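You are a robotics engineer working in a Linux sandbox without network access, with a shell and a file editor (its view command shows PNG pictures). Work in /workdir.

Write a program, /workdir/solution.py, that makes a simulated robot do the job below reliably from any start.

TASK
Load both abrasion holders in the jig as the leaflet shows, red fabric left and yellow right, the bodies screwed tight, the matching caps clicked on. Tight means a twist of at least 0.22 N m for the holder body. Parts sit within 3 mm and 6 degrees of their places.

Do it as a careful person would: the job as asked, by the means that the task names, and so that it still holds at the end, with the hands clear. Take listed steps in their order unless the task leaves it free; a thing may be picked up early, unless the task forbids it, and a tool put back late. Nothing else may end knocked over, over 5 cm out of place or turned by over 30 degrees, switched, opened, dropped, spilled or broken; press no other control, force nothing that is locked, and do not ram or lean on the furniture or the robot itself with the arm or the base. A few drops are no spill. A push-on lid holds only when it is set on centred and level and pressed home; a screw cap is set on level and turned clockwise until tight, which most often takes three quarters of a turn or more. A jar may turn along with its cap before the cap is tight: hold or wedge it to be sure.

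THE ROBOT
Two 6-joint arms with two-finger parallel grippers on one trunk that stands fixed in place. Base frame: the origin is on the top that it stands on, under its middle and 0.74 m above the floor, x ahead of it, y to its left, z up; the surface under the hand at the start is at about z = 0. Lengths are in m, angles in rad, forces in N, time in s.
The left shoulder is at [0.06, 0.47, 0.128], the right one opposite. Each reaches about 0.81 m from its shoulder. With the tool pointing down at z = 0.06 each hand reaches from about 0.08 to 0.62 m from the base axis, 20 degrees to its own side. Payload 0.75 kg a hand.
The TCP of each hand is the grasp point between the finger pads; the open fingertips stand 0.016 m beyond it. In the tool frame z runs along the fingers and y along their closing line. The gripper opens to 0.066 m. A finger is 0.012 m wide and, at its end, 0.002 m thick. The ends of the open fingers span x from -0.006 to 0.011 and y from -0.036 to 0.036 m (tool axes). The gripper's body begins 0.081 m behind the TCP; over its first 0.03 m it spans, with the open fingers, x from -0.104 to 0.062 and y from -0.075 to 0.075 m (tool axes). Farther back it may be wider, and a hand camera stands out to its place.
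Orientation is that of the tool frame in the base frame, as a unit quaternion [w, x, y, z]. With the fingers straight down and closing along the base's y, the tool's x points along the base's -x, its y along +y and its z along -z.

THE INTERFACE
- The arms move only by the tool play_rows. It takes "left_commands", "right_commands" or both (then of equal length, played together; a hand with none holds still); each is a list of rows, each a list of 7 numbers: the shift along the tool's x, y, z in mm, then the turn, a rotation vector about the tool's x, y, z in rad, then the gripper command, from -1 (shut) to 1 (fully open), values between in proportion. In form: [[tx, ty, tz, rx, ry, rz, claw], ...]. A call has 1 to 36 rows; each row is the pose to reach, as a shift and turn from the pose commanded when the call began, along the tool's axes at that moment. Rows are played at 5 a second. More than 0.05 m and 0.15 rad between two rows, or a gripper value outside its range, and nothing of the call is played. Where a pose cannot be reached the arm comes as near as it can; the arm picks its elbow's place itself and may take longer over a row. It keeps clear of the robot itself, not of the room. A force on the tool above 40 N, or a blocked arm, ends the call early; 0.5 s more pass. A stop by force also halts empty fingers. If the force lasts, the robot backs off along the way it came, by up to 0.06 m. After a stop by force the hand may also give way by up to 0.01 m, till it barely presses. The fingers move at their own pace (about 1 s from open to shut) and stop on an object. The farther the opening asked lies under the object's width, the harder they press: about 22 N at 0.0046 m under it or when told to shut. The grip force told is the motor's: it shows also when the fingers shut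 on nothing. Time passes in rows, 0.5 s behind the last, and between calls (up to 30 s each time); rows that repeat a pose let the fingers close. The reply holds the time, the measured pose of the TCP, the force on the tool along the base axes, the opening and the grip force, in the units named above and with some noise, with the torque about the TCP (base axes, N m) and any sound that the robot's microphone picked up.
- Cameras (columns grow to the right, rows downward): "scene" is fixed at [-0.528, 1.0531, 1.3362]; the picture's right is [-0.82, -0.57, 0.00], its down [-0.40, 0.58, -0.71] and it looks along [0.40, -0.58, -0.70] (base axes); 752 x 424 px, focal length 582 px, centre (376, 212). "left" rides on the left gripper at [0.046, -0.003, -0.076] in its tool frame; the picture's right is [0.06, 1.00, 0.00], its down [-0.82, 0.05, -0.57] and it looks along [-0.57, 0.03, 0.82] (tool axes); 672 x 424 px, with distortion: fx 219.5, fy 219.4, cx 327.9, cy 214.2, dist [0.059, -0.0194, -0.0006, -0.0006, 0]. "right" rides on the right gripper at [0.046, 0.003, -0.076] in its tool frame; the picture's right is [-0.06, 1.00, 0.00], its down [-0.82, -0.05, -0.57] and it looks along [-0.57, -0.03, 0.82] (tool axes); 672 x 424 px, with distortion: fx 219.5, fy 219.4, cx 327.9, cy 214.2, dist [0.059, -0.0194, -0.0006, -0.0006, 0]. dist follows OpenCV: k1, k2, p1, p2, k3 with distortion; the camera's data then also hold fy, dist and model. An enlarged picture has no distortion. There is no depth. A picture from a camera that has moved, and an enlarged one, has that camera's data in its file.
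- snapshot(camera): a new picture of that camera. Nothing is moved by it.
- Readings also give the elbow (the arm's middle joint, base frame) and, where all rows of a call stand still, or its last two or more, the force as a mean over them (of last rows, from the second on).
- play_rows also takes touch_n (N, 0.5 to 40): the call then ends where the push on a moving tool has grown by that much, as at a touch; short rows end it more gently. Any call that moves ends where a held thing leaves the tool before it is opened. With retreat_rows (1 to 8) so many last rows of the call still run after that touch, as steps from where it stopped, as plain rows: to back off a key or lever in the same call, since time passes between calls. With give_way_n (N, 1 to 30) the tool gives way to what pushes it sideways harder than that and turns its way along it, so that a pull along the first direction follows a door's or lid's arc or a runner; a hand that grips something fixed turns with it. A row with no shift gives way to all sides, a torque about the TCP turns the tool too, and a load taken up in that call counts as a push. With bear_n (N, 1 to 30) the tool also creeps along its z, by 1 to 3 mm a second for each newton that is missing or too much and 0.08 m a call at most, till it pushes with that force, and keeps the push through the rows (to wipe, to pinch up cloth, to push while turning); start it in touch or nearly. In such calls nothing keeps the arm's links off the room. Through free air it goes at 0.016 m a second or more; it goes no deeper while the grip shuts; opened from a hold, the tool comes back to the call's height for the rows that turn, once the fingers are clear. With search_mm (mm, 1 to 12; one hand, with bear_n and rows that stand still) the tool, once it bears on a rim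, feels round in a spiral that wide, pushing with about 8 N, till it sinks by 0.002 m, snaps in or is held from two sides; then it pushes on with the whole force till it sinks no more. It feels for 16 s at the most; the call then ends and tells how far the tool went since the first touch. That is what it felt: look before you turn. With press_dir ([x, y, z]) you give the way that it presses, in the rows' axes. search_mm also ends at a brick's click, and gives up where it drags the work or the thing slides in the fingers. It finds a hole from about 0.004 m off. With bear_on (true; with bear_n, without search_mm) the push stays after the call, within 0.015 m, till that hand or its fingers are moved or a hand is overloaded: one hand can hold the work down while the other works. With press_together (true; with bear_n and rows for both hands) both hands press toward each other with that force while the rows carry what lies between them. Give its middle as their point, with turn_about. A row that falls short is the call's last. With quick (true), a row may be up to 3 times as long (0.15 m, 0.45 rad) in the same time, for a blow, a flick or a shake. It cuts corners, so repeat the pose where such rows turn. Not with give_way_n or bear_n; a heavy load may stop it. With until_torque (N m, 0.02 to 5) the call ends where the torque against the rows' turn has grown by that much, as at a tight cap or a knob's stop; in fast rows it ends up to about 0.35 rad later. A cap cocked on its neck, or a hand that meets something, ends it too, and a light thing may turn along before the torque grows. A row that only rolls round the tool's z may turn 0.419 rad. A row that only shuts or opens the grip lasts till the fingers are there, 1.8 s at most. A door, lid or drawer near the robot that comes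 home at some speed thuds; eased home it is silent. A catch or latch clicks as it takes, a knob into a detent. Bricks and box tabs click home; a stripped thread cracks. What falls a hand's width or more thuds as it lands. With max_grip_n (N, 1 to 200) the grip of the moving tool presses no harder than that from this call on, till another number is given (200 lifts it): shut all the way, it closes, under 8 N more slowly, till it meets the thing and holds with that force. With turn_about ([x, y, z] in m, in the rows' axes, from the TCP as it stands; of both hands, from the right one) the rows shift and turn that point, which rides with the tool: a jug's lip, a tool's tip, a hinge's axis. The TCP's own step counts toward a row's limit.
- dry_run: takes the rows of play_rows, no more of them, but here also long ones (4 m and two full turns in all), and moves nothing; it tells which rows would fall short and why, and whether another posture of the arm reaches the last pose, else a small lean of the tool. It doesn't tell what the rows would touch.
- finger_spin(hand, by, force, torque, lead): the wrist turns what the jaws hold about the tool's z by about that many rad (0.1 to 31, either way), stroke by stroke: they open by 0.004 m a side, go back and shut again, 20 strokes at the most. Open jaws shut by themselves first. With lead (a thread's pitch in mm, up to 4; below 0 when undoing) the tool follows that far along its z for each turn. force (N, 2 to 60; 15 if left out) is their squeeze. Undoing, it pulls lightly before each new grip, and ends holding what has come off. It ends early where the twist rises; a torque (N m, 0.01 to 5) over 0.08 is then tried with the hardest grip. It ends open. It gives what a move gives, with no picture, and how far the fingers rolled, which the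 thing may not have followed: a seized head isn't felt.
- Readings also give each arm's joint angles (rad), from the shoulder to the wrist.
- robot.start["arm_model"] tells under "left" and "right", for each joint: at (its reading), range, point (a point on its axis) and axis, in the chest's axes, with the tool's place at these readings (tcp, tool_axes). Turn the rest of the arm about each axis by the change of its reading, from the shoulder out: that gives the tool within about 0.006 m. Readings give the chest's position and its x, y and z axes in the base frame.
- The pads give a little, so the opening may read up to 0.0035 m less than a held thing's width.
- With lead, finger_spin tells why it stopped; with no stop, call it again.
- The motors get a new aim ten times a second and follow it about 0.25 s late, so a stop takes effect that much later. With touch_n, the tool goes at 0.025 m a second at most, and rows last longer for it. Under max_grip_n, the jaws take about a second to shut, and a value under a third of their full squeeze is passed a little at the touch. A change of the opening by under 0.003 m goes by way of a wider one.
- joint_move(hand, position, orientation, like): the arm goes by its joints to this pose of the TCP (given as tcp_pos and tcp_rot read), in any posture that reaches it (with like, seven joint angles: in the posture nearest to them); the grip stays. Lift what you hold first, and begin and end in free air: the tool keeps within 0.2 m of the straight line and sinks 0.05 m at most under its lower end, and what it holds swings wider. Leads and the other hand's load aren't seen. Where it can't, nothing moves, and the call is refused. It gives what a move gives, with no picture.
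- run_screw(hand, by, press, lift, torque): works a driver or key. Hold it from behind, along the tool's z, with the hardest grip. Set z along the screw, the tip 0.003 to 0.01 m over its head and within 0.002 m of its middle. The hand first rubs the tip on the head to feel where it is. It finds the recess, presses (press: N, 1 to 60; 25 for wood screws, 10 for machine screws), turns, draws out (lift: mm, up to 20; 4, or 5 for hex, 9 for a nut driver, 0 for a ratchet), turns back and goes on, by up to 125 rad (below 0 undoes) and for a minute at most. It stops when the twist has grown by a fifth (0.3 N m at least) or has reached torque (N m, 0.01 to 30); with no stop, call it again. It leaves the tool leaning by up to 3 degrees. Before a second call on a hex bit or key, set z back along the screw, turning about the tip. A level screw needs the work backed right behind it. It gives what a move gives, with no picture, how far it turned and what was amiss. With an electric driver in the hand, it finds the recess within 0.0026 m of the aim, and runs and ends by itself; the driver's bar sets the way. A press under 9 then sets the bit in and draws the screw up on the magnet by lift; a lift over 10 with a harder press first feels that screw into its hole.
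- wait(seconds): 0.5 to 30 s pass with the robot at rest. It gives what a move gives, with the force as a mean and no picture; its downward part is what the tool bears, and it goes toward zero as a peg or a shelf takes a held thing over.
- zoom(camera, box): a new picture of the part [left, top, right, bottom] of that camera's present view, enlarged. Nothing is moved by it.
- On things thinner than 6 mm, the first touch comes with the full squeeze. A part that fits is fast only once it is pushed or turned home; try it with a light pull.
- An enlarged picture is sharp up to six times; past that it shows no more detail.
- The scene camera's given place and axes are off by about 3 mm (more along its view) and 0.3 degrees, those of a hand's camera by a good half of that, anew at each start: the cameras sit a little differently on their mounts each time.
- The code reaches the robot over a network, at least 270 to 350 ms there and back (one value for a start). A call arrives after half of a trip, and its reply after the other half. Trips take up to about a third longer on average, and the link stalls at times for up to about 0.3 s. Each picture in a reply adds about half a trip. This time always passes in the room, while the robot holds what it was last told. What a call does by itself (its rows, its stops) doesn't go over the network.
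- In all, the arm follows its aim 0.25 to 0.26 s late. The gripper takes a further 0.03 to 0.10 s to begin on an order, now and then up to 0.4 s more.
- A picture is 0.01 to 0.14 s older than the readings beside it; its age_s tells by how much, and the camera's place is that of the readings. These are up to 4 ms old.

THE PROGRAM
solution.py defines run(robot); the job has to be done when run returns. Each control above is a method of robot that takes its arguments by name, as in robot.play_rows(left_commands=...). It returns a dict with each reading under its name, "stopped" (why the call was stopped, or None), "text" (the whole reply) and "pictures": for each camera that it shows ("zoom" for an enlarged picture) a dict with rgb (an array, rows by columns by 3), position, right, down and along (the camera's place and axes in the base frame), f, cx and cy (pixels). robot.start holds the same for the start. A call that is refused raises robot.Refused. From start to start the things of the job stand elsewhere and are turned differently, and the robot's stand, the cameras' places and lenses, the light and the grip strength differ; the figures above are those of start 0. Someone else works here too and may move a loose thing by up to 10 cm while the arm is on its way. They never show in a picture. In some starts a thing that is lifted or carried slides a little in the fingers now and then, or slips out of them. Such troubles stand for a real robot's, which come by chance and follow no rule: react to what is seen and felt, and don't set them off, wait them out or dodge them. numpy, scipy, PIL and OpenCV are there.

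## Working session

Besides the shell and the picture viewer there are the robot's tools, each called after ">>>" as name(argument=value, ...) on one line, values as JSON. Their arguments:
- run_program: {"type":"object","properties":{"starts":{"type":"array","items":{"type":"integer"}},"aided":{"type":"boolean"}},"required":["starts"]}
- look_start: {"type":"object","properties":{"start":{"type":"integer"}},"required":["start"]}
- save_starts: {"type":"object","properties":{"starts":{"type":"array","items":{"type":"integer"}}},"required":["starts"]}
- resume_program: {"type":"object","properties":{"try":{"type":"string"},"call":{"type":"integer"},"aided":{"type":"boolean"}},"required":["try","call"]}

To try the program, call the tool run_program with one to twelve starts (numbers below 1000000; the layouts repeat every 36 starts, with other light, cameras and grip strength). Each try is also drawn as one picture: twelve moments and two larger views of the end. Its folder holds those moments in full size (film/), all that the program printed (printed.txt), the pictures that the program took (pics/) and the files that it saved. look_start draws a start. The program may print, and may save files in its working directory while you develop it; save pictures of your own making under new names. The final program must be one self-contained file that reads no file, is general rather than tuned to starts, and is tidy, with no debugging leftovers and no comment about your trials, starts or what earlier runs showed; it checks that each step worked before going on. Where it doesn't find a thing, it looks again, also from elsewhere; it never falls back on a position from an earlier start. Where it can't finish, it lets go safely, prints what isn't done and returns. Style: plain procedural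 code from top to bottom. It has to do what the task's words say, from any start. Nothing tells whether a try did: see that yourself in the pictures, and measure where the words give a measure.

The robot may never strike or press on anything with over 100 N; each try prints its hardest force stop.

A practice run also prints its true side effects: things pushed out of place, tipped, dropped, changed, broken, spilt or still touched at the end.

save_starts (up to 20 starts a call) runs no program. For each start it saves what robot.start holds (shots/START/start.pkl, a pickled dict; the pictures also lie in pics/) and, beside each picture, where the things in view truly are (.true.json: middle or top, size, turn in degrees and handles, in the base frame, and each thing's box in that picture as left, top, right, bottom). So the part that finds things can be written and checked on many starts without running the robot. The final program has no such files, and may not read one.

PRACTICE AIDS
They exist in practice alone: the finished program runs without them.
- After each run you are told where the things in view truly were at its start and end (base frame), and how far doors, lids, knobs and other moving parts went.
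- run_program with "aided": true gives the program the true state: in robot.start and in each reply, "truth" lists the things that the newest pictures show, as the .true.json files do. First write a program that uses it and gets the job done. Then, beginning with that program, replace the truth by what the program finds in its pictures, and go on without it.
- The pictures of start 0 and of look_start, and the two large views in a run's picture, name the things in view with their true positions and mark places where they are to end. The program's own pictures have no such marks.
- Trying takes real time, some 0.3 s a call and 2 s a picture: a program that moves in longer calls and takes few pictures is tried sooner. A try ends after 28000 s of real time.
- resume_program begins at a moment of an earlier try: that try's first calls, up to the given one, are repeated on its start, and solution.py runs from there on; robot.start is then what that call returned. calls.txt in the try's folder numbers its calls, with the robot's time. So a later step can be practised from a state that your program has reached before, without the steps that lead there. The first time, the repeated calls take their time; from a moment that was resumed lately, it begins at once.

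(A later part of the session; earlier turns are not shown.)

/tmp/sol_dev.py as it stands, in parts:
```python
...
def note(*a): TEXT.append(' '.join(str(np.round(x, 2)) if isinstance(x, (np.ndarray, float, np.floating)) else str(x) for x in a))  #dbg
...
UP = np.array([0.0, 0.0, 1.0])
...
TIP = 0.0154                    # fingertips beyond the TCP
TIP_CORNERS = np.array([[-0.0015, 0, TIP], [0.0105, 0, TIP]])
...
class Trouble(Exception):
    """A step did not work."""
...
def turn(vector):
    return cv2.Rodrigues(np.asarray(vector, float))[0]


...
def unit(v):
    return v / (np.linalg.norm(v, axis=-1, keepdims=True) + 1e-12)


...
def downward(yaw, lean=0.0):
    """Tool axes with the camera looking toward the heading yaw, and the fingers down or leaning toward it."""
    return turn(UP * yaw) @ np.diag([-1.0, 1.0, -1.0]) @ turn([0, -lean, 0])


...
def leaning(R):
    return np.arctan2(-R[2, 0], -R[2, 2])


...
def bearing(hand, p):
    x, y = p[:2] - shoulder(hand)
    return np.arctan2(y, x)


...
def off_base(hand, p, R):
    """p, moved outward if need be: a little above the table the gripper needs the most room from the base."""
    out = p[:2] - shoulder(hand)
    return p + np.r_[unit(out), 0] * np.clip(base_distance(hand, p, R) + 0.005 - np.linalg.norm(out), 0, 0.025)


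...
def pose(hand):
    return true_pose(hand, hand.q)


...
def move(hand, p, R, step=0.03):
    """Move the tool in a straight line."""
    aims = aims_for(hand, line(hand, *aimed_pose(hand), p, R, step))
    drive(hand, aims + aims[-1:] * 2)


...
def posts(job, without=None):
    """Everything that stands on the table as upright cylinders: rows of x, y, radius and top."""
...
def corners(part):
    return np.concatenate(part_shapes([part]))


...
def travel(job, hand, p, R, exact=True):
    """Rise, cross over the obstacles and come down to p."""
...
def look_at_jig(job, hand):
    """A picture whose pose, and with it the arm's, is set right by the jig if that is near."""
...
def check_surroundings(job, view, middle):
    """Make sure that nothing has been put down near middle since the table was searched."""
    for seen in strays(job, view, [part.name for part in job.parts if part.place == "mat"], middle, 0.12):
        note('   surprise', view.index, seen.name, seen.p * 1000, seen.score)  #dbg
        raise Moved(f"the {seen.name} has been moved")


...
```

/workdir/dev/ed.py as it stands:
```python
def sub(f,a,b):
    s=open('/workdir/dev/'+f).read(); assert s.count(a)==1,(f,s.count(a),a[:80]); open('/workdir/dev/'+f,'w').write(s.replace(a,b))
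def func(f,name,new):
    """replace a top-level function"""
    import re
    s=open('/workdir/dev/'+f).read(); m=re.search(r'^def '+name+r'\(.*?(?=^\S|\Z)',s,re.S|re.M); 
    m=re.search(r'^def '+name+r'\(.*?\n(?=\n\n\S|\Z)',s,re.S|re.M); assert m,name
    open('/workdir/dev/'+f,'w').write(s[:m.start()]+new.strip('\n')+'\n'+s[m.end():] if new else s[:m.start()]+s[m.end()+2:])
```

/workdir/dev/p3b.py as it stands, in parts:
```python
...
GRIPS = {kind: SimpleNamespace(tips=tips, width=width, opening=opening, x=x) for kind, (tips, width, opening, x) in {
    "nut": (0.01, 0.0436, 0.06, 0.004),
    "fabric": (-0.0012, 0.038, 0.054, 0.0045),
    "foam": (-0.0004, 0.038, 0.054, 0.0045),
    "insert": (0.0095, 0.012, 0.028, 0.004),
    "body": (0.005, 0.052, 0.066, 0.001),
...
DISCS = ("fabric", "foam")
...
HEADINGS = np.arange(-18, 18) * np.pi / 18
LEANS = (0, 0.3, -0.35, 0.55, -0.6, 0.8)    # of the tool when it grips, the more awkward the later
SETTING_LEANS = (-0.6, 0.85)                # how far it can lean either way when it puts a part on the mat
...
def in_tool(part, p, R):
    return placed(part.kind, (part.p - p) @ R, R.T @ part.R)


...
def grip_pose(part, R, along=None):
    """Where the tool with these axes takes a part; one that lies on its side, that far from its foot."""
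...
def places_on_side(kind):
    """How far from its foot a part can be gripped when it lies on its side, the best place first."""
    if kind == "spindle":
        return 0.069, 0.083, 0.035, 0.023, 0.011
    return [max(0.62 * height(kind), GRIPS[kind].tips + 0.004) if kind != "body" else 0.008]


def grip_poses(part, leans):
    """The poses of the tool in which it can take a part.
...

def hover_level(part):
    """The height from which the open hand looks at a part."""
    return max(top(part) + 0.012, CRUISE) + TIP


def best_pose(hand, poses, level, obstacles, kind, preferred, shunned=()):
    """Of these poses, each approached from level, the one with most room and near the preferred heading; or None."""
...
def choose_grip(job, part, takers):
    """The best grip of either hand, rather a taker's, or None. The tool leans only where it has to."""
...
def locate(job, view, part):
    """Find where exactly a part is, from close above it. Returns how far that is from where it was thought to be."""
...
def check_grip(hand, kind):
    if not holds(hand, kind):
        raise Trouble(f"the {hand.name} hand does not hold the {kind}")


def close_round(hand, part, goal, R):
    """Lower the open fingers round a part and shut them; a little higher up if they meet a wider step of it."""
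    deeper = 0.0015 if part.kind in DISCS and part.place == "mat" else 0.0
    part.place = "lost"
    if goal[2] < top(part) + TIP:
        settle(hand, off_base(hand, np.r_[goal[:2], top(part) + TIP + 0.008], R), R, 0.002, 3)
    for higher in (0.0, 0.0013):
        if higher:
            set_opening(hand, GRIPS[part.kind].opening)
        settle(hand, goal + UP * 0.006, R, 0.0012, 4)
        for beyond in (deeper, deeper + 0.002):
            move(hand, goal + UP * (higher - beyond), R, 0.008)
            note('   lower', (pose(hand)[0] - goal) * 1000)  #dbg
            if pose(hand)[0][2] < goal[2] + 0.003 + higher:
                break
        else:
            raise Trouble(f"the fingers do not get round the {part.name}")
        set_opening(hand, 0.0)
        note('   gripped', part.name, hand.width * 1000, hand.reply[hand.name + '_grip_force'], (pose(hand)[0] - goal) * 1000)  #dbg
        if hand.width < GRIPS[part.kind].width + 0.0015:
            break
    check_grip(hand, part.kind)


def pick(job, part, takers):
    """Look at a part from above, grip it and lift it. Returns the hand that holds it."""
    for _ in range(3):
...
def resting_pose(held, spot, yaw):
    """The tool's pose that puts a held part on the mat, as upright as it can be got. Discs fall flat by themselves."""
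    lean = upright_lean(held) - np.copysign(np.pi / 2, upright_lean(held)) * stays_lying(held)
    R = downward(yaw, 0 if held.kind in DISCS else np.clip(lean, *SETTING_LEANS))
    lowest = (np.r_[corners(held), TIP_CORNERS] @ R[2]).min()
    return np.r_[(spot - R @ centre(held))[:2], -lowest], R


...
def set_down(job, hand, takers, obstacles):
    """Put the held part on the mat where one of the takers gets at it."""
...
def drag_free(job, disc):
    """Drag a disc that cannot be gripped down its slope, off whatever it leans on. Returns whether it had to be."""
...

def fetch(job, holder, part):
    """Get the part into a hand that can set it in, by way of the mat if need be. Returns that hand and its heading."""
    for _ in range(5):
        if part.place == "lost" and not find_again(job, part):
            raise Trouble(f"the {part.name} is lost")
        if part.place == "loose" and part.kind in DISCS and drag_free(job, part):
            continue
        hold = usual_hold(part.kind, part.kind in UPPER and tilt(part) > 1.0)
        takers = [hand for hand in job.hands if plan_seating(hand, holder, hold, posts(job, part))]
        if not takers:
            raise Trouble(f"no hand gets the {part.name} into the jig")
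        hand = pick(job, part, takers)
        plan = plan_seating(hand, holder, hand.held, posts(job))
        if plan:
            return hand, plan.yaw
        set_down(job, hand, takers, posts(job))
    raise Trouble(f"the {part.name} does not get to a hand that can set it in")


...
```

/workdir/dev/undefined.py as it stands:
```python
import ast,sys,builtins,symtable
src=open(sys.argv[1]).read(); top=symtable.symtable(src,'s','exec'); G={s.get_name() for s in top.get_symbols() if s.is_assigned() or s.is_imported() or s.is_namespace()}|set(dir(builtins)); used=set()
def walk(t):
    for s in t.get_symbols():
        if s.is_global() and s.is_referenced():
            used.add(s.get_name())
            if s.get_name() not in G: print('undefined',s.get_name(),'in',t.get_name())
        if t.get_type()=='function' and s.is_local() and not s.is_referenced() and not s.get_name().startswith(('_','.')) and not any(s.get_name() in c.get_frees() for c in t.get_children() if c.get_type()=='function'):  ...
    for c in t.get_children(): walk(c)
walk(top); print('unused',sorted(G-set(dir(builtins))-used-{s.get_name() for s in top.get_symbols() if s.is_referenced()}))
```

View /tmp/v305.png

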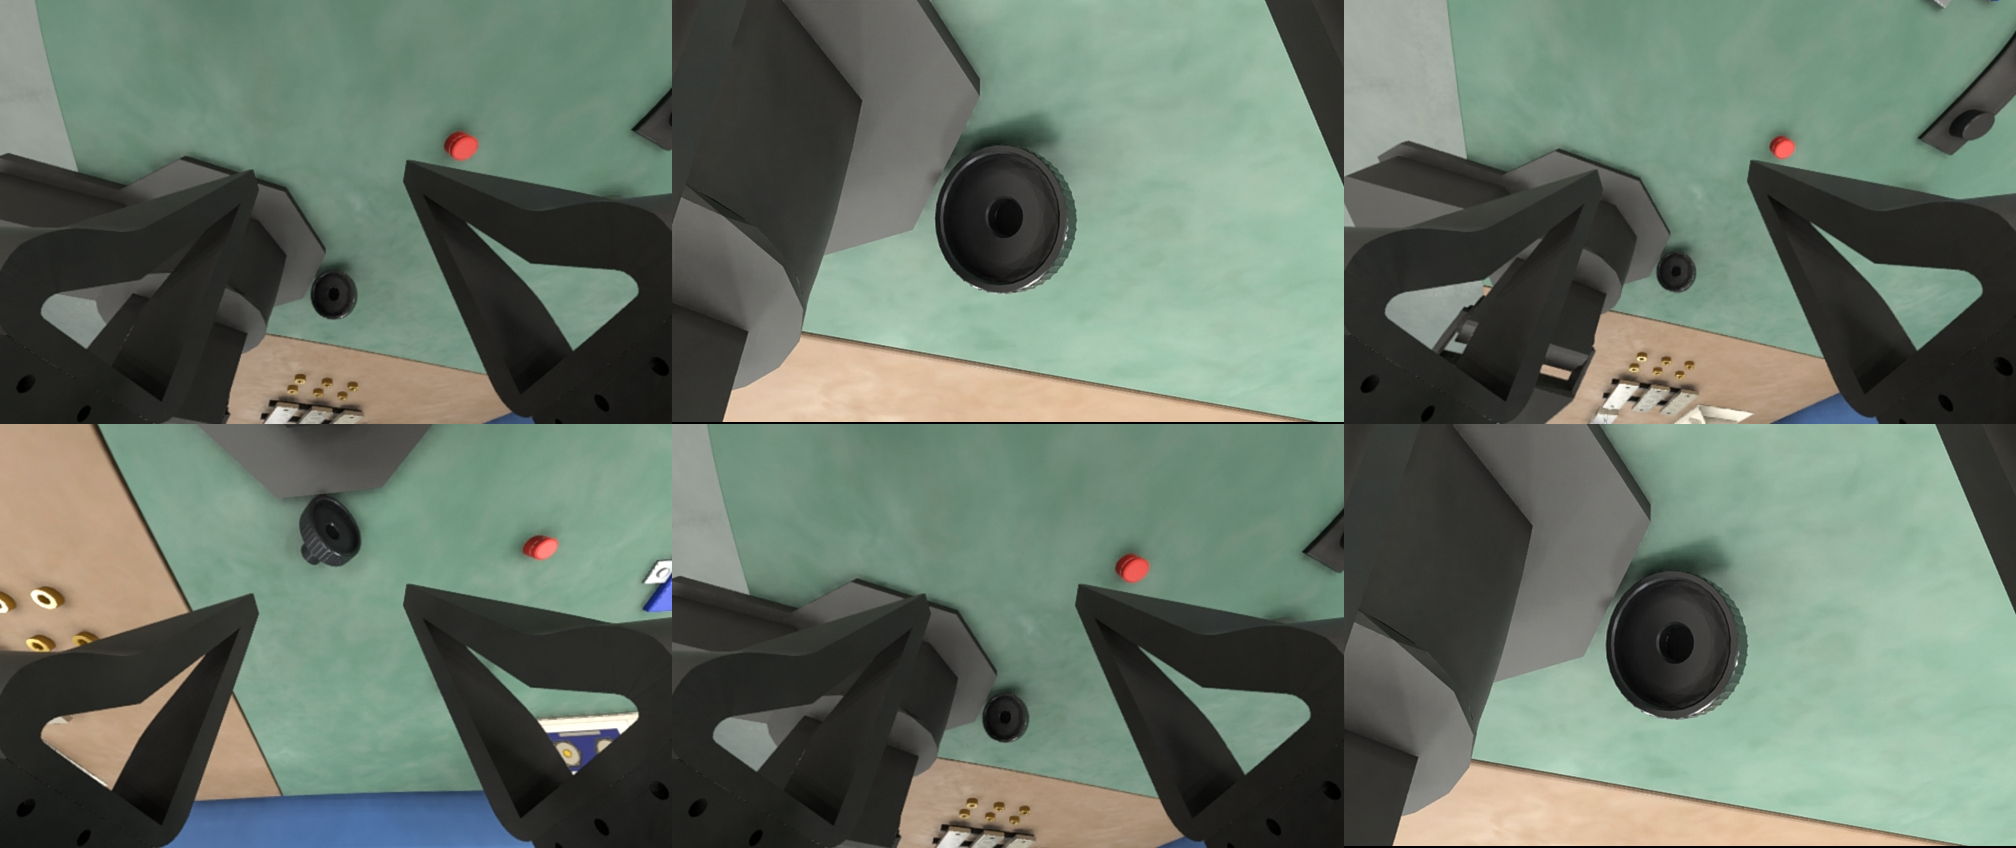

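```bash
cd /workdir/dev; mkdir -p old7; cp p1.py p2?.py p3?.py old7/; cat topple.py; echo ------; cat nearbase.py; echo ------; cat build.py; echo -----; cat dbg.py; echo ----; cat ed.py; grep -n -A14 "^def dark_posts\|^def tiers\|^def part_shapes\|^def centre" p2?.py | grep -v "#dbg" | cut -d- -f3- | head -90
```

```text
def topple(job, part, rng):
    global choose_grip
    keep = choose_grip
    def forced(job, part, takers):
        return max(filter(None, [plan_grip(h, part, posts(job, part), (-0.6,)) for h in job.hands]), key=lambda p: p.merit)
    choose_grip = forced
    try: hand = pick(job, part, job.hands)
    finally: choose_grip = keep
    for _ in range(300):
        spot = np.r_[job.jig[0] + rng.uniform(-0.14, 0.04), job.jig[1] + rng.uniform(0, 0.22) * hand.side, 0]
        ob = posts(job)
        if (np.linalg.norm(ob[:, :2] - spot[:2], axis=1) - ob[:, 2]).min() < 0.035: continue
        R = downward(rng.uniform(-3, 3), 0.85)
        p = np.r_[(spot - R @ centre(hand.held))[:2], -(np.r_[corners(hand.held), TIP_CORNERS] @ R[2]).min()]
        plan = best_pose(hand, [(p, R)], cruising_level(hand), ob, 'body', 0)
        if plan and plan.room > 0.008 and plan_route(job, hand, np.r_[p[:2], cruising_level(hand)], R): break
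    travel(job, hand, np.r_[p[:2], cruising_level(hand)], R)
    move(hand, p + UP * 0.004, R, 0.008)
    let_go(hand, 'lost'); note('!! TOPPLED', spot * 1000)

def recover(job, holder, part):
    part = next(p for p in job.parts if p.name == 'body' and (p is part or p.place in ('lost', 'loose')) ) if any(p is part or p.place in ('lost', 'loose') for p in job.parts) else next(p for p in job.parts if p.name == 'body')
    hand, yaw = fetch(job, holder, part)
    note('!! FETCHED', upright_lean(hand.held), 't', hand.robot.t)
    set_down(job, hand, [hand], posts(job))

def run(robot):
    robot = Counting(robot); job = new_job(robot)
    try:
        get_ready(job); rng = np.random.default_rng(int(abs(job.jig[0]) * 1e7))
        for holder in job.holders:
            part = max([p for p in job.parts if p.name == 'body'], key=lambda p: p.p[1] * holder.side)
            checkpoint(job, 'topple')
            topple(job, part, rng)
            checkpoint(job, 'recover')
            persist(job, recover, holder, part)
    except (Trouble, robot.Refused) as t: print('Stopped', t)
    except Exception as e: import traceback; print('CRASH', traceback.format_exc()[-500:])
    print('t', robot.t, [t.replace('trouble ', '')[3:40] for t in TEXT if t.startswith('!!')][:10]); dump(robot)
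------

def put_near_base(job, part, hand, r, rng):
    global choose_grip
    keep = choose_grip
    choose_grip = lambda job, part, takers: plan_grip(hand, part, posts(job, part), (-0.35,))
    try: pick(job, part, job.hands)
    finally: choose_grip = keep
    for _ in range(300):
        b = -hand.side * (np.pi / 4) * rng.choice([-1, 0, 1, 2]) + rng.uniform(-0.15, 0.15)
        spot = np.r_[shoulder(hand) + r * np.array([np.cos(b), np.sin(b)]), 0]
        ob = posts(job); ob = ob[np.linalg.norm(ob[:, :2] - shoulder(hand), axis=1) > 0.01]
        if (np.linalg.norm(ob[:, :2] - spot[:2], axis=1) - ob[:, 2]).min() > 0.06 and spot[1] * hand.side < 0.56: break
    p, R = resting_pose(hand.held, spot, b)
    out = np.array([np.cos(b), np.sin(b), 0])
    travel(job, hand, np.r_[p[:2], cruising_level(hand)] + out * 0.04, R)
    move(hand, p + UP * 0.006 + out * 0.02, R, 0.008)
    for q in (p + UP * 0.003, p - UP * 0.002):
        try: move(hand, q, R, 0.006)
        except Trouble as t: note('   harness', t)
    at = load_pose(hand); part.p, part.R, part.place, hand.load = at.p * [1, 1, 0], np.eye(3), 'mat', None
    hand.opening = GRIPS[part.kind].opening; play(hand, [hand.command] * 2)
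    move(hand, p + UP * 0.03 + out * 0.04, R, 0.012); park(job, hand)
    note('!! PUT', part.name, int(np.linalg.norm(part.p[:2] - shoulder(hand)) * 1000))

def recover(job, name, hand):
    part = min((p for p in job.parts if p.name == name), key=lambda p: np.linalg.norm(p.p[:2] - shoulder(hand)))
    if part.place == 'lost' and not find_again(job, part): raise Trouble('lost')
    pick(job, part, [hand]); note('!! GOT')
    set_down(job, hand, [hand], posts(job))

def run(robot):
    robot = Counting(robot); job = new_job(robot)
    try:
        get_ready(job); rng = np.random.default_rng(int(abs(job.jig[0]) * 1e7))
        for hand in job.hands:
            for kind, r in (('cap', 0.125), ('cap', rng.uniform(0.128, 0.15)), ('insert', rng.uniform(0.134, 0.16))):
                c = [p for p in job.parts if p.kind == kind and plan_grip(hand, p, posts(job, p), (-0.35,)) and plan_grip(hand, p, posts(job, p), (-0.35,)).room > 0.003]
                if not c: continue
                part = min(c, key=lambda p: np.linalg.norm(p.p[:2] - shoulder(hand)))
                try: put_near_base(job, part, hand, r, rng)
                except Trouble as t: note('!! harness', t); make_safe(job); survey(job); continue
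                checkpoint(job, 'recover')
                try: persist(job, recover, part.name, hand)
                except Trouble as t: note('!! FAILED', t); break
    except (Trouble, robot.Refused) as t: print('Stopped', t)
    except Exception as e: import traceback; print('CRASH', traceback.format_exc()[-500:])
    print('t', robot.t, [t.replace('trouble ', '')[3:40] for t in TEXT if t.startswith('!!')][:24]); dump(robot)
------
"""build.py [final] [RESUME=path] [STOP=n]"""
import sys,re
src=''.join(open('/workdir/dev/'+f).read() for f in('p1.py','dbg.py','p2a.py','p2b.py','p2c.py','p2d.py','p3a.py','p3b.py'))
opt=dict(a.split('=') for a in sys.argv[1:] if '=' in a)
if 'final' in sys.argv:
    out=[]; dedent=None
    for l in src.split('\n'):
        ind=len(l)-len(l.lstrip())
        if dedent is not None and l.strip():
            if ind>dedent: l=l[4:]
            else: dedent=None
        if l.endswith('#dbg-if'): dedent=ind; continue
        if not l.endswith('#dbg'): out.append(l)
    src='\n'.join(out)
else:
    src+=f"RESUME = {opt.get('RESUME')!r}\nSTOP = {opt.get('STOP',9)}\nDROP = {opt.get('DROP','None')}\nOFFSET = {opt.get('OFFSET',0)}\n"
open(opt.get('OUT','/workdir/solution.py'),'w').write(src); compile(src,'s','exec'); print(len(src.split('\n')),'lines')
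-----
import copy, os  #dbg
class Counting:  #dbg
    def __init__(s, r, n=0): s.r, s.n, s.start, s.Refused, s.t = r, n, r.start, r.Refused, 0  #dbg
    def __getattr__(s, k):  #dbg
        def f(**a):  #dbg
            s.n += 1; r = getattr(s.r, k)(**a); s.t = r.get('t', s.t); s.last = r  #dbg
            if 'truth' in r and r['truth']: s.truth = r['truth']  #dbg
            return r  #dbg
        return f  #dbg
def checkpoint(job, label):  #dbg
    robot = job.hands[0].robot; note('== checkpoint', robot.n, label, 't', robot.t)  #dbg
    for h in job.hands: h.robot = None; h.glimpses = []  #dbg
    pickle.dump(job, open(f'ck{robot.n}.pkl', 'wb')); dump(robot, False)  #dbg
    for h in job.hands: h.robot = robot  #dbg
def restore(robot, path):  #dbg
    job = pickle.load(open(path, 'rb')); robot.n = int(path.split('ck')[-1][:-4])  #dbg
    for h in job.hands: h.robot = robot; h.failed_headings = []  #dbg
    return job  #dbg
def maybe_drop(job, hand, aims):  #dbg
    if not DROP or not hand.load: return  #dbg
    if not hasattr(job, 'rng'):  #dbg
        job.rng = np.random.default_rng(int(abs(job.jig[0] + job.jig[1]) * 1e6) + int(abs(hand.calibration[0]) * 1e6) + DROP[0])  #dbg
        job.drops = list(job.rng.choice(DROP[2:], DROP[1], replace=False))  #dbg
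    if hand.load.kind in job.drops and job.rng.random() < 0.7:  #dbg
        job.drops.remove(hand.load.kind); k = int(job.rng.integers(1, len(aims) + 1))  #dbg
        drive(hand, aims[:k]); hand.opening = min(hand.width + 0.008, OPEN); play(hand, commands_for(hand, aims[k:k + 3] or aims[-1:]) * 1); play(hand, [hand.command] * 2)  #dbg
        note('!! DROP', hand.load.name, load_pose(hand).p * 1000); set_opening(hand, 0.0); raise Trouble('dropped')  #dbg
----
def sub(f,a,b):
    s=open('/workdir/dev/'+f).read(); assert s.count(a)==1,(f,s.count(a),a[:80]); open('/workdir/dev/'+f,'w').write(s.replace(a,b))
def func(f,name,new):
    """replace a top-level function"""
    import re
    s=open('/workdir/dev/'+f).read(); m=re.search(r'^def '+name+r'\(.*?(?=^\S|\Z)',s,re.S|re.M); 
    m=re.search(r'^def '+name+r'\(.*?\n(?=\n\n\S|\Z)',s,re.S|re.M); assert m,name
    open('/workdir/dev/'+f,'w').write(s[:m.start()]+new.strip('\n')+'\n'+s[m.end():] if new else s[:m.start()]+s[m.end()+2:])
p2b.py:119:def centre(part):
    return part.p + part.R[:, 2] * height(part.kind) / 2


def pixels_per_metre(view, part):
    return view.focus[0] / max((centre(part) - view.p) @ view.R[:, 2], 0.05)


def edge_matches(views, part, others, floor):
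    """How well the pictures bear out each of the part's edge points at this pose, from 0 to 1."""
    matches = []
    for view in views:
        points, tangents = free_edges(view, part, others, floor)
        if len(points):
            leeway = max(0.5, np.round(0.0005 * pixels_per_metre(view, part)) / 2)

p2c.py:82:def tiers(part):
    """A part as a stack of cylinders: radius and height of each."""
    section = SECTIONS[part.kind]
    return [(radius(part.kind) if r == section[:, 0].max() else r, section[section[:, 0] >= r, 1].max())
            for r in np.unique(section[section[:, 0] > 0.004, 0])]


def cylinder(r, up):
    angles = np.linspace(0, 2 * np.pi, 16, endpoint=False)
    return np.concatenate([np.c_[r * np.cos(angles), r * np.sin(angles), np.full(16, z)] for z in (0, up)])


p2c.py:94:def part_shapes(parts):
    return [part.p + cylinder(r, up) @ part.R.T for part in parts for r, up in tiers(part)]


def off_leaflet(job, view):
    """Where the view shows neither the fingers nor the leaflet, which has pictures of the parts."""
    if job.leaflet is None:
        return 1 - view.hidden
    across, up = np.meshgrid(np.linspace(-1.02, 1.02, 24), np.linspace(0, 1.05, 16))
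    return (1 - view.hidden) * (1 - cover(view, [leaflet_points(job.leaflet, across, up).reshape(-1, 3)]))


p2c.py:106:def dark_posts(job):
    """The trunk, the arms' bases and the rack as upright cylinders: rows of x, y, radius and top."""
    rows = [[*trunk(job), 0.06, 0.04], [*(trunk(job) - [0.01, 0]), 0.035, 0.6]]
    for hand in job.hands:
        rows += [[*shoulder(hand), r, top] for r, top in ((0.105, 0.02), (0.07, 0.09), (0.05, 0.15))]
    rows += [[*(job.jig[:2] + [RACK, y]), 0.02, RACK_TOP] for y in np.linspace(-0.17, 0.17, 30)]
    rows += [[*(job.jig[:2] + [RACK, y]), PEDESTAL_RADIUS, PEDESTAL_TOP] for y in PEDESTALS]
    return rows + [[*(job.jig[:2] + [RACK, y]), 0.012, 0.026] for y in SOCKETS]


def tint(job, view, colour):
    """Where the view shows a colour. Black says little on what is dark anyway."""
    prepare(view)
    if colour != "black":
        return view.colours[colour]
```

```bash
cd /workdir/dev; sed -n 225,359p p3a.py | grep -v "#dbg"; grep -n -B1 -A22 "^SECTIONS" p2b.py | cut -c1-170
```

```text
            (0.36, 0.36, 0.2, 1.0), (0.42, 0.25, 0.22, -1.0)])


def survey(job, views=()):
    """Find all parts that are not in the jig yet, looking from more places if some are missing."""
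    views, found, searched = list(views), [], 0
    before = [part for part in job.parts if part.place not in ("jig", "unchecked", "loose")]
    known = [part for part in job.parts if part.place in ("jig", "unchecked", "loose")]
    wanted = without([name for holder in job.holders for name in holder.names], known)
    for places in SURVEYS:
        for hand in sorted(job.hands, key=lambda hand: hand is not job.working):
            views += survey_views(job, hand, places)
        if job.leaflet is None:
            job.leaflet = find_leaflet(views, job.jig)
        job.parts = known + rack_parts(job, views, wanted)
        loose = without(wanted, job.parts[len(known):])
        for view in views[searched:]:
            found += sightings(job, view, set(loose) & set(LOOKS), view.p, 0.06 + 1.05 * view.p[2])
        searched = len(views)
        job.parts += tally(found, loose)
        missing = without(wanted, job.parts[len(known):])
        if not missing:
            break
    for part in job.parts[len(known):]:
        moves = [np.linalg.norm(old.p - part.p) for old in before if old.name == part.name and old.place != "lost"]
        fell = any(old.name == part.name and old.place == "lost" for old in before)
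        if part.place == "mat" and fell and min(moves, default=1.0) > 0.01:
            look_into(job, part, part)
    for name in missing:
        search_table(job, views, name, before)


def without(names, parts):
    names = list(names)
    for part in parts:
        if part.name in names:
            names.remove(part.name)
    return names


def search_table(job, views, name, before):
    """Search the views for a part that neither stands on the mat nor lies in the rack, first where one has gone."""
    part = placed(LOOKS[name][0] if name in LOOKS else name, np.zeros(3))
    part.name, part.place = name, "lost"
    gone = [old.p for old in before if old.name == name
            and all(np.linalg.norm(old.p - new.p) > 0.01 for new in job.parts if new.name == name)]
    tiles = [np.array([x, y, 0.0]) for x in (0.06, 0.26, 0.46) for y in np.linspace(-0.5, 0.5, 6)]
    doubtful = []
    for middle in gone + sorted(tiles, key=lambda tile: np.linalg.norm(tile - (gone + [job.jig])[0])):
        nearest = sorted(views,
                         key=lambda view: np.linalg.norm((view.p + 0.25 * view.p[2] * view.R[:, 2] - middle)[:2]))
        seen = spot_part(job, nearest[:3], part, posts(job), middle, 0.11)
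        if seen and 0.35 < seen.score <= 0.65:
            doubtful.append(seen)
        elif seen and seen.score > 0.65 and look_into(job, part, seen):
            return job.parts.append(part)
    if any(look_into(job, part, seen) for seen in sorted(doubtful, key=lambda seen: -seen.score)[:4]):
        job.parts.append(part)


def views_of(job, spot, level, size=None):
    """Pictures of a spot from three sides, from this level or as low as is safe; enlarged if its size is given."""
    hand = min(job.hands,
               key=lambda hand: max(np.linalg.norm(spot[:2] - shoulder(hand)), 0.48) - 0.02 * (hand is job.working))
    make_way(job, hand)
    views, obstacles = [], posts(job)
    for aside in (-1.1, 0.0, 1.1):
        R = downward(bearing(hand, spot) + aside)
        places = (np.r_[(spot + R[:, 0] * back)[:2], z] for back in np.arange(0.02 if size else 0.0, 0.25, 0.015)
                  for z in level + np.array([0, -1, 1, -2, 2, -3, 3, 4, 5]) * 0.015 if z > CRUISE + TIP + 0.01)
        p = next((p for p in places
                  if can_stand(hand, p + UP * 0.005, R) and clearance(obstacles, p, R, OPEN) > 0.02), None)
        hand.trim, hand.opening = np.zeros(3), OPEN
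        if p is not None and plan_route(job, hand, p, R):
            travel(job, hand, p, R, exact=False)
            view = look_at_jig(job, hand)
            views.append(look_closely(hand, spot, size) if size else view)
    return views


def look_into(job, part, seen):
    """Look closely at what may be the part; if it is, take over its pose. Returns whether it is."""
    part.p, part.R = seen.p, seen.R
    middle = centre(seen)
    views = views_of(job, middle, middle[2] + 0.06, 0.012 + max(radius(part.kind), height(part.kind) / 2))
    seen = spot_part(job, views, part, posts(job, part), middle, 0.012) if views else None
    if seen is None or seen.score < 0.34:
        return False
    if is_wrong_way_round(views, seen) if part.kind == "cap" else part.kind in TWO_SIDED and seen.R[2, 2] < 0:
        seen = flipped(seen)
    part.p, part.R, part.place = seen.p, seen.R, "loose"
    if part.name in LOOKS and part.R[2, 2] > 0.995 and part.p[2] < 0.003 and is_on_mat(job, part.p, radius(part.kind)):
        part.p[2], part.R, part.place = 0.0, turn(UP * np.arctan2(part.R[1, 0], part.R[0, 0])), "mat"
    return True


def find_again(job, part):
    """Search for a part round where it was last. Returns whether it was found."""
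    middle = centre(part)
    views = views_of(job, middle, 0.15)
    seen = spot_part(job, views, part, posts(job, part), middle, 0.12) if views else None
    return seen is not None and seen.score > 0.3 and look_into(job, part, seen)


def look_at_jig(job, hand):
    """A picture whose pose, and with it the arm's, is set right by the jig if that is near."""
    view = look(hand)
    if np.linalg.norm((view.tool[0] - job.jig)[:2]) < 0.2:
        covered = cover(view, part_shapes([part for part in job.parts if part.place not in ("hand", "lost")]
                                          + view.load))
        seen = fit_jig(view, job.jig, (4, 2, 2), np.array([0.001] * 3 + [0.003] * 3), covered=covered)
        if seen is not None:
            tip = view.tool[0] + view.tool[1][:, 2] * TIP
            change = seen.p + seen.R @ view.R.T @ (tip - view.p) - tip
            hand.trim = hand.trim + change
            view.p, view.tool = view.p + change, pose(hand)
    return view


def strays(job, view, names, middle, reach, without=None):
    """Parts of these names that clearly show round middle, where no part is known to be."""
    return [seen for seen in tally(sightings(job, view, set(names), middle, reach), names) if seen.score > 0.6
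            and all(np.linalg.norm((seen.p - part.p)[:2]) > 0.012 + 0.5 * radius(part.kind)
                    for part in job.parts if part is not without)]


def check_surroundings(job, view, middle):
    """Make sure that nothing has been put down near middle since the table was searched."""
    for seen in strays(job, view, [part.name for part in job.parts if part.place == "mat"], middle, 0.12):
        raise Moved(f"the {seen.name} has been moved")
5-# Half section of each kind of part as (radius, height) in millimetres. The nut's base is a hexagon.
6:SECTIONS = {kind: np.array(corners) / 1000 for kind, corners in {
7-    "nut": [(14.3, 0), (25, 0), (25, 8), (22, 8), (22, 13), (20.4, 13.9), (19.6, 13), (19.6, 2.4), (14.3, 2)],
8-    "fabric": [(0, 0.3), (18.9, 0.3), (18.9, 1.8), (0, 1.8)],
9-    "foam": [(0, 0.4), (18.9, 0.4), (18.9, 3.9), (0, 3.9)],
10-    "insert": [(0, 0.4), (19.1, 0.4), (19.1, 5.7), (18.25, 6.7), (6, 6.7), (6, 16.4), (4.65, 18.4), (0, 18.4)],
11-    "body": [(5.1, 1.4), (25.7, 1.4), (25.7, 15.3), (10.9, 16.1), (10.9, 40.4), (6.1, 41), (5.1, 39.9)],
12-    "spindle": [(0, 0), (4.95, 0), (4.95, 49.5), (8.9, 49.5), (8.9, 53), (4.9, 54.3), (4.9, 90.4),
13-                (3.8, 92.2), (0, 92.2)],
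14-    "weight": [(5.35, 0.9), (25.85, 0.9), (25.85, 22.5), (24.85, 23.6), (6.35, 23.6), (5.35, 22.5)],
15-    "cap": [(5, 0.1), (8.85, 0.1), (8.85, 14.2), (7.85, 15.9), (0, 15.9), (0, 10), (5, 10)],
16-}.items()}
17-RASTERS = {kind: cv2.erode(cv2.fillPoly(np.zeros((960, 280), np.float32), [np.int32(section * 1e4 + [0, 5])], 1),
18-                           np.ones((5, 5))) for kind, section in SECTIONS.items()}
19-
20-
21-def radius(kind):
22-    return 0.029 if kind == "nut" else SECTIONS[kind][:, 0].max()
23-
24-
25-def height(kind):
26-    return SECTIONS[kind][:, 1].max()
27-
28-
```

```bash
cd /workdir/dev; grep -n "#dbg" p3b.py | sed -n 1,60p | cut -c1-150 | awk -F: '$1>160 && $1<450'; cat > /tmp/e.py <<'E'
from ed import *
sub('p3b.py','''def hover_level(part):
''','''def pinch_poses(part):
    """The poses in which the fingers go round a toppled part any way at all; as low down as they can, or halfway."""
    shape, poses = corners(part), []
    for R in [downward(yaw, lean) for yaw in HEADINGS for lean in LEANS]:
        places = [grip_pose(part, R, along)[0] for along in places_on_side(part.kind)]
        across = (shape - places[0]) @ R[:, 1]
        if part.kind == "spindle":
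            poses += [(p, R) for p in places if abs(part.R[:, 2] @ R[:, 1]) < 0.7]
        elif np.ptp(across) < GRIPS[part.kind].opening - 0.006:
            p = places[0] + R[:, 1] * (across.min() + across.max()) / 2
            spare = max(p[2] + (TIP_CORNERS @ R[2]).min() - shape[:, 2].min() - 0.002, 0)
            poses += [(p - R[:, 2] / R[2, 2] * spare * share, R) for share in (1, 0.5)]
    return poses


def nearest_pose(poses, plan):
    return max(poses, key=lambda option: np.trace(option[1].T @ plan.R) - np.linalg.norm(option[0] - plan.p))


def is_crosswise(held):
    """Whether a part is pinched with its axis pointing at a finger. A spindle is turned straight by the fingers."""
    return held.kind != "spindle" and abs(held.R[1, 2]) > 0.3


def hover_level(part):
''')
sub('p3b.py','''            break
    check_grip(hand, part.kind)


def pick(''','''            break


def take_up(hand, part, goal, R):
    """Lift a part that the fingers have shut on, which centres it between them."""
    held = in_tool(part, *pose(hand))
    if not is_crosswise(held):
        axis, straight = held.R[:, 2], unit(held.R[:, 2] * [1, 0, 1])
        held.p = (held.p + (axis - straight) * ((UP * TIP - held.p) @ axis)) * [1, 0, 1]
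        held.R = turn(unit(np.cross(axis, straight)) * np.arccos(min(axis @ straight, 1))) @ held.R
    hand.load, hand.held, hand.gripped, part.place = part, held, held, "hand"
    move(hand, off_base(hand, goal + UP * (0.032 if part.kind == "spindle" else 0.025), R), R, 0.008)


def hover_for(job, part, plan):
    """Bring the open hand over a part and look at it."""
    hand = plan.hand
    hand.trim, hand.opening = np.zeros(3), GRIPS[part.kind].opening
    hand.failed_headings.append(plan.yaw)
    travel(job, hand, off_base(hand, np.r_[plan.p[:2], hover_level(part)], plan.R), plan.R)
    hand.failed_headings.pop()
    return look_at_jig(job, hand)


def pick(''')
E
PYTHONPATH=.:$PYTHONPATH python /tmp/e.py; grep -n -A36 "^def pick" p3b.py | cut -c1-220; grep -n -A24 "^def drag_free" p3b.py | grep dbg; grep -n -A20 "^def fetch" p3b.py | grep dbg
```

```text
176:            note('   lower', (pose(hand)[0] - goal) * 1000)  #dbg
182:        note('   gripped', part.name, hand.width * 1000, hand.reply[hand.name + '_grip_force'], (pose(hand)[0] - goal) * 1000)  #dbg
196:        note('pick', hand.name, part.name, part.p * 1000, 'yaw', plan.yaw, leaning(plan.R), 'room', plan.room * 1000, 't', hand.robot.t)  #dbg
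251:    note('   slid?', close.support, slid.support, close.merit, slid.merit, (centre(slid) - centre(gripped)) * 1000, upright_lean(slid) - upright_l
277:    note('   held', hand.glimpses[-1].index, seen.kind, seen.support, np.mean(latest), (centre(seen) - centre(hand.gripped)) * 1000, upright_lean(
278:    LOG[hand.glimpses[-1].index].update(held=seen, gripped=hand.gripped, tool=pose(hand))  #dbg
349:    note('set down', hand.name, part.name, stopover.spot * 1000, 'yaw', stopover.yaw, 'room', stopover.room * 1000, 't', hand.robot.t)  #dbg
359:    note('   down', (pose(hand)[0] - p) * 1000)  #dbg
424:    note('drag', disc.name, middle * 1000, downhill, 't', plan.hand.robot.t)  #dbg
232:def pick(job, part, takers):
233-    """Look at a part from above, grip it and lift it. Returns the hand that holds it."""
234-    for _ in range(3):
235-        plan = choose_grip(job, part, takers)
236-        if plan is None:
237-            part.place = "lost" if part.place == "loose" else part.place
238-            raise Trouble(f"the {part.name} cannot be gripped as it lies")
239-        hand = plan.hand
240-        note('pick', hand.name, part.name, part.p * 1000, 'yaw', plan.yaw, leaning(plan.R), 'room', plan.room * 1000, 't', hand.robot.t)  #dbg
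241-        hand.trim, hand.opening = np.zeros(3), GRIPS[part.kind].opening
242-        hand.failed_headings.append(plan.yaw)
243-        travel(job, hand, off_base(hand, np.r_[plan.p[:2], hover_level(part)], plan.R), plan.R)
244-        hand.failed_headings.pop()
245-        view = look_at_jig(job, hand)
246-        if locate(job, view, part) < 0.007:
247-            break
248-    if job.wary:
249-        check_surroundings(job, view, part.p)
250-    goal, R = max(grip_poses(part, LEANS),
251-                  key=lambda option: np.trace(option[1].T @ plan.R) - np.linalg.norm(option[0] - plan.p))
252-    hand.failed_headings.append(plan.yaw)
253-    close_round(hand, part, goal, R)
254-    held = in_tool(part, *pose(hand))
255-    held.p[1], held.R = 0, turn(np.cross(held.R[:, 2], unit(held.R[:, 2] * [1, 0, 1]))) @ held.R
256-    hand.load, hand.held, hand.gripped, part.place = part, held, held, "hand"
257-    move(hand, off_base(hand, goal + UP * (0.032 if part.kind == "spindle" else 0.025), R), R, 0.008)
258-    check_grip(hand, part.kind)
259-    for either in job.hands:
260-        either.failed_headings = []
261-    return hand
262-
263-
264-def fit_load(views, gripped):
265-    """Fit a held part, in the tool's frame, as it was gripped or as slid and turned between the pads."""
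266-    kind, pivot = gripped.kind, UP * TIP
267-
268-    def fit(start, spread, search):
468-    note('drag', disc.name, middle * 1000, downhill, 't', plan.hand.robot.t)  #dbg
```

```bash
cd /workdir/dev; cat > /tmp/e.py <<'E'
from ed import *
func('p3b.py','pick','''
def pick(job, part, takers):
    """Look at a part from above, grip it and lift it. Returns the hand that holds it."""
    for _ in range(3):
        plan = choose_grip(job, part, takers)
        if plan is None:
            part.place = "lost" if part.place == "loose" else part.place
            raise Trouble(f"the {part.name} cannot be gripped as it lies")
        note('pick', plan.hand.name, part.name, part.p * 1000, 'yaw', plan.yaw, leaning(plan.R), 'room', plan.room * 1000, 't', plan.hand.robot.t)  #dbg
        view = hover_for(job, part, plan)
        if locate(job, view, part) < 0.007:
            break
    if job.wary:
        check_surroundings(job, view, part.p)
    hand, (goal, R) = plan.hand, nearest_pose(grip_poses(part, LEANS), plan)
    hand.failed_headings.append(plan.yaw)
    close_round(hand, part, goal, R)
    check_grip(hand, part.kind)
    take_up(hand, part, goal, R)
    check_grip(hand, part.kind)
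    for either in job.hands:
        either.failed_headings = []
    return hand
''')
sub('p3b.py','''    R = downward(yaw, 0 if held.kind in DISCS else np.clip(lean, *SETTING_LEANS))
''','''    R = downward(yaw, 0 if held.kind in DISCS or is_crosswise(held) else np.clip(lean, *SETTING_LEANS))
''')
sub('p3b.py','''def fetch(job, holder, part):
''','''def pinch_free(job, part):
    """Pinch a toppled part that has no room to be gripped, and put it where it has. Returns whether that was done."""
    grip, poses = choose_grip(job, part, []), pinch_poses(part)
    if grip is not None and grip.room > -0.003:
        return False
    plans = [best_pose(hand, poses, hover_level(part), posts(job, part), part.kind, bearing(hand, part.p),
                       hand.failed_headings) for hand in job.hands]
    plan = max(filter(None, plans), key=lambda plan: plan.merit, default=None)
    note('!! pinch?', part.name, part.p * 1000, part.R[:, 2], grip and grip.room * 1000, plan and plan.room * 1000)  #dbg
    if plan is None or plan.room < (-0.008 if grip is None else 0):
        return False
    note('pinch', plan.hand.name, plan.p * 1000, 'yaw', plan.yaw, leaning(plan.R), 'cross', part.R[:, 2] @ plan.R[:, 1], 't', plan.hand.robot.t)  #dbg
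    locate(job, hover_for(job, part, plan), part)
    hand, (goal, R) = plan.hand, nearest_pose(pinch_poses(part), plan)
    hand.failed_headings.append(plan.yaw)
    close_round(hand, part, goal, R)
    take_up(hand, part, goal, R)
    if hand.width < 0.5 * GRIPS[part.kind].width:
        raise Trouble(f"the {hand.name} hand does not hold the {part.kind}")
    set_down(job, hand, job.hands, posts(job))
    part.place = "lost"
    return True


def fetch(job, holder, part):
''')
sub('p3b.py','''        if part.place == "loose" and part.kind in DISCS and drag_free(job, part):
''','''        if part.place == "loose" and (drag_free if part.kind in DISCS else pinch_free)(job, part):
''')
E
PYTHONPATH=.:$PYTHONPATH python /tmp/e.py; python build.py OUT=/tmp/dbg_sol.py; python undefined.py /tmp/dbg_sol.py | grep -v "unused local"; sed -n 1,40p t32.py
```

```text
2609 lines
undefined part in top
unused ['OFFSET', 'T0', 'copy', 'os', 'run']
"""dead-end fuzz: parts shifted by up to 10 cm: grip, route in, route out with the load, stopover"""
from off import *
import pickle,copy,sys,multiprocessing as mp,zlib
S=lib('p1.py','dbg.py','p2a.py','p2b.py','p2c.py','p2d.py','p3a.py','p3b.py')
def put(h,p,R):
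    q=S.usual_joints(h,*[(np.r_[a[:2],min(p[2],S.ceiling(h,a,b))],b) for a,b in S.straightening(h,p,R)[-1:]][0])
    h.aim=h.q=h.command=S.joints_for(h,p,R,q)
def route(job,h,p,R):
    S.TEXT.clear(); r=S.plan_route(job,h,p,R)
    if r is None: raise S.Trouble('no way')
    poses=[S.aimed_pose(h)]
    for i,(at,axes) in enumerate(r):
        high=max(poses[0][0][2]-0.015*i,p[2]-0.015*(len(r)-1-i))
        at=np.r_[at[:2],max(at[2],min(high,S.ceiling(h,at,axes)))]
        poses+=S.line(h,*poses[-1],at,axes,0.04)
    poses+=S.line(h,*poses[-1],p,R,0.025)
    h.aim=h.q=h.command=S.aims_for(h,poses[1:])[-1]
    if S.TEXT and float(S.TEXT[-1].split()[-1])<-10: return S.TEXT[-1]
def one(f):
    out=[]; rng=np.random.default_rng(zlib.crc32(f.encode())+int(sys.argv[1]))
    try: job=pickle.load(open(f,'rb'))
    except Exception as e: return 0,[]
    for h in job.hands: h.failed_headings=[]
    holder=min(job.holders,key=lambda h:len(h.parts)); name=holder.names[len(holder.parts)]; kind=name.split()[-1]
    c=[p for p in job.parts if p.name==name and p.place=='mat']
    if not c or kind in('fabric','foam','spindle'): return 0,[]
    part=max(c,key=lambda p:p.p[1]*holder.side); obs=S.posts(job,part)
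    for _ in range(50):
        a=rng.uniform(0,6.3); p=part.p+np.r_[np.cos(a),np.sin(a),0]*rng.uniform(.04,.1)
        if (np.linalg.norm(obs[:,:2]-p[:2],axis=1)-obs[:,2]).min()>S.radius(kind)+0.012: break
    else: return 0,[]
    part.p=p; tag=(f.split('runs/')[1],name,(p[:2]*1000).round().tolist()); stage='?'
    for h in job.hands: h.load=None; h.trim=np.zeros(3); h.opening=S.OPEN; put(h,np.array([0.27,0.42*h.side,0.17]),S.downward(-0.3*h.side))
    try:
        for rep in range(3):
            stage='takers'
            takers=[h for h in job.hands if S.plan_seating(h,holder,S.usual_hold(kind),S.posts(job,part))]
            plan=S.choose_grip(job,part,takers)
            if plan is None: raise S.Trouble('no grip')
            h=plan.hand; h.opening=S.GRIPS[kind].opening; stage=f'in {h.name} room {plan.room*1000:.0f} lean {S.leaning(plan.R):.2f}'
```

```bash
cd /workdir/dev; cat > /tmp/e.py <<'E'
from ed import *
sub('p3b.py','''    grip, poses = choose_grip(job, part, []), pinch_poses(part)
    if grip is not None and grip.room > -0.003:
        return False
    plans = [best_pose(hand, poses, hover_level(part), posts(job, part), part.kind, bearing(hand, part.p),
                       hand.failed_headings) for hand in job.hands]
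''','''    grip = choose_grip(job, part, [])
    if grip is not None and grip.room > -0.003:
        return False
    plans = [best_pose(hand, pinch_poses(part), hover_level(part), posts(job, part), part.kind, bearing(hand, part.p),
                       hand.failed_headings) for hand in job.hands]
''')
E
PYTHONPATH=.:$PYTHONPATH python /tmp/e.py; sed -n 40,80p t32.py; ls /workdir/runs/*/ck*.pkl | wc -l; nproc
```

```text
            h=plan.hand; h.opening=S.GRIPS[kind].opening; stage=f'in {h.name} room {plan.room*1000:.0f} lean {S.leaning(plan.R):.2f}'
            if plan.room<0: out.append(tag+(stage,))
            t=route(job,h,np.r_[plan.p[:2],S.hover_level(part)],plan.R)
            if t: out.append(tag+(stage,t))
            h.aim=S.joints_for(h,plan.p+S.UP*0.025,plan.R,h.aim)
            h.held=S.in_tool(part,plan.p,plan.R); h.load=part; part.place='hand'
            seat=S.plan_seating(h,holder,h.held,S.posts(job))
            if seat:
                stage='to seat '+stage; t=route(job,h,*S.tool_for(h.held,np.r_[holder.axis,S.SEATS[kind][1]+0.016],seat.yaw))
                if t: out.append(tag+(stage,t))
                break
            stage='stopover '+stage; st=S.plan_stopover(job,h,takers,S.posts(job)); p,R=S.resting_pose(h.held,st.spot,st.yaw)
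            t=route(job,h,np.r_[p[:2],S.cruising_level(h)],R)
            if t: out.append(tag+(stage,t))
            h.load=None; part.place='mat'; part.p=st.spot; stage='park '+stage
            t=route(job,h,np.array([0.27,0.42*h.side,0.17]),S.downward(-0.3*h.side))
        else: out.append(tag+('loops',))
    except S.Trouble as e: out.append(tag+(stage,str(e)))
    return 1,out
fs=sorted(glob.glob('/workdir/runs/03[34]_*/ck*.pkl')+glob.glob('/workdir/runs/028_*/ck*.pkl'))
if __name__=='__main__':
    with mp.Pool(2) as P: res=P.map(one,fs,chunksize=4)
    print(len(fs),sum(n for n,_ in res))
    for _,o in res:
        for l in o: print(l)
1460
2
```

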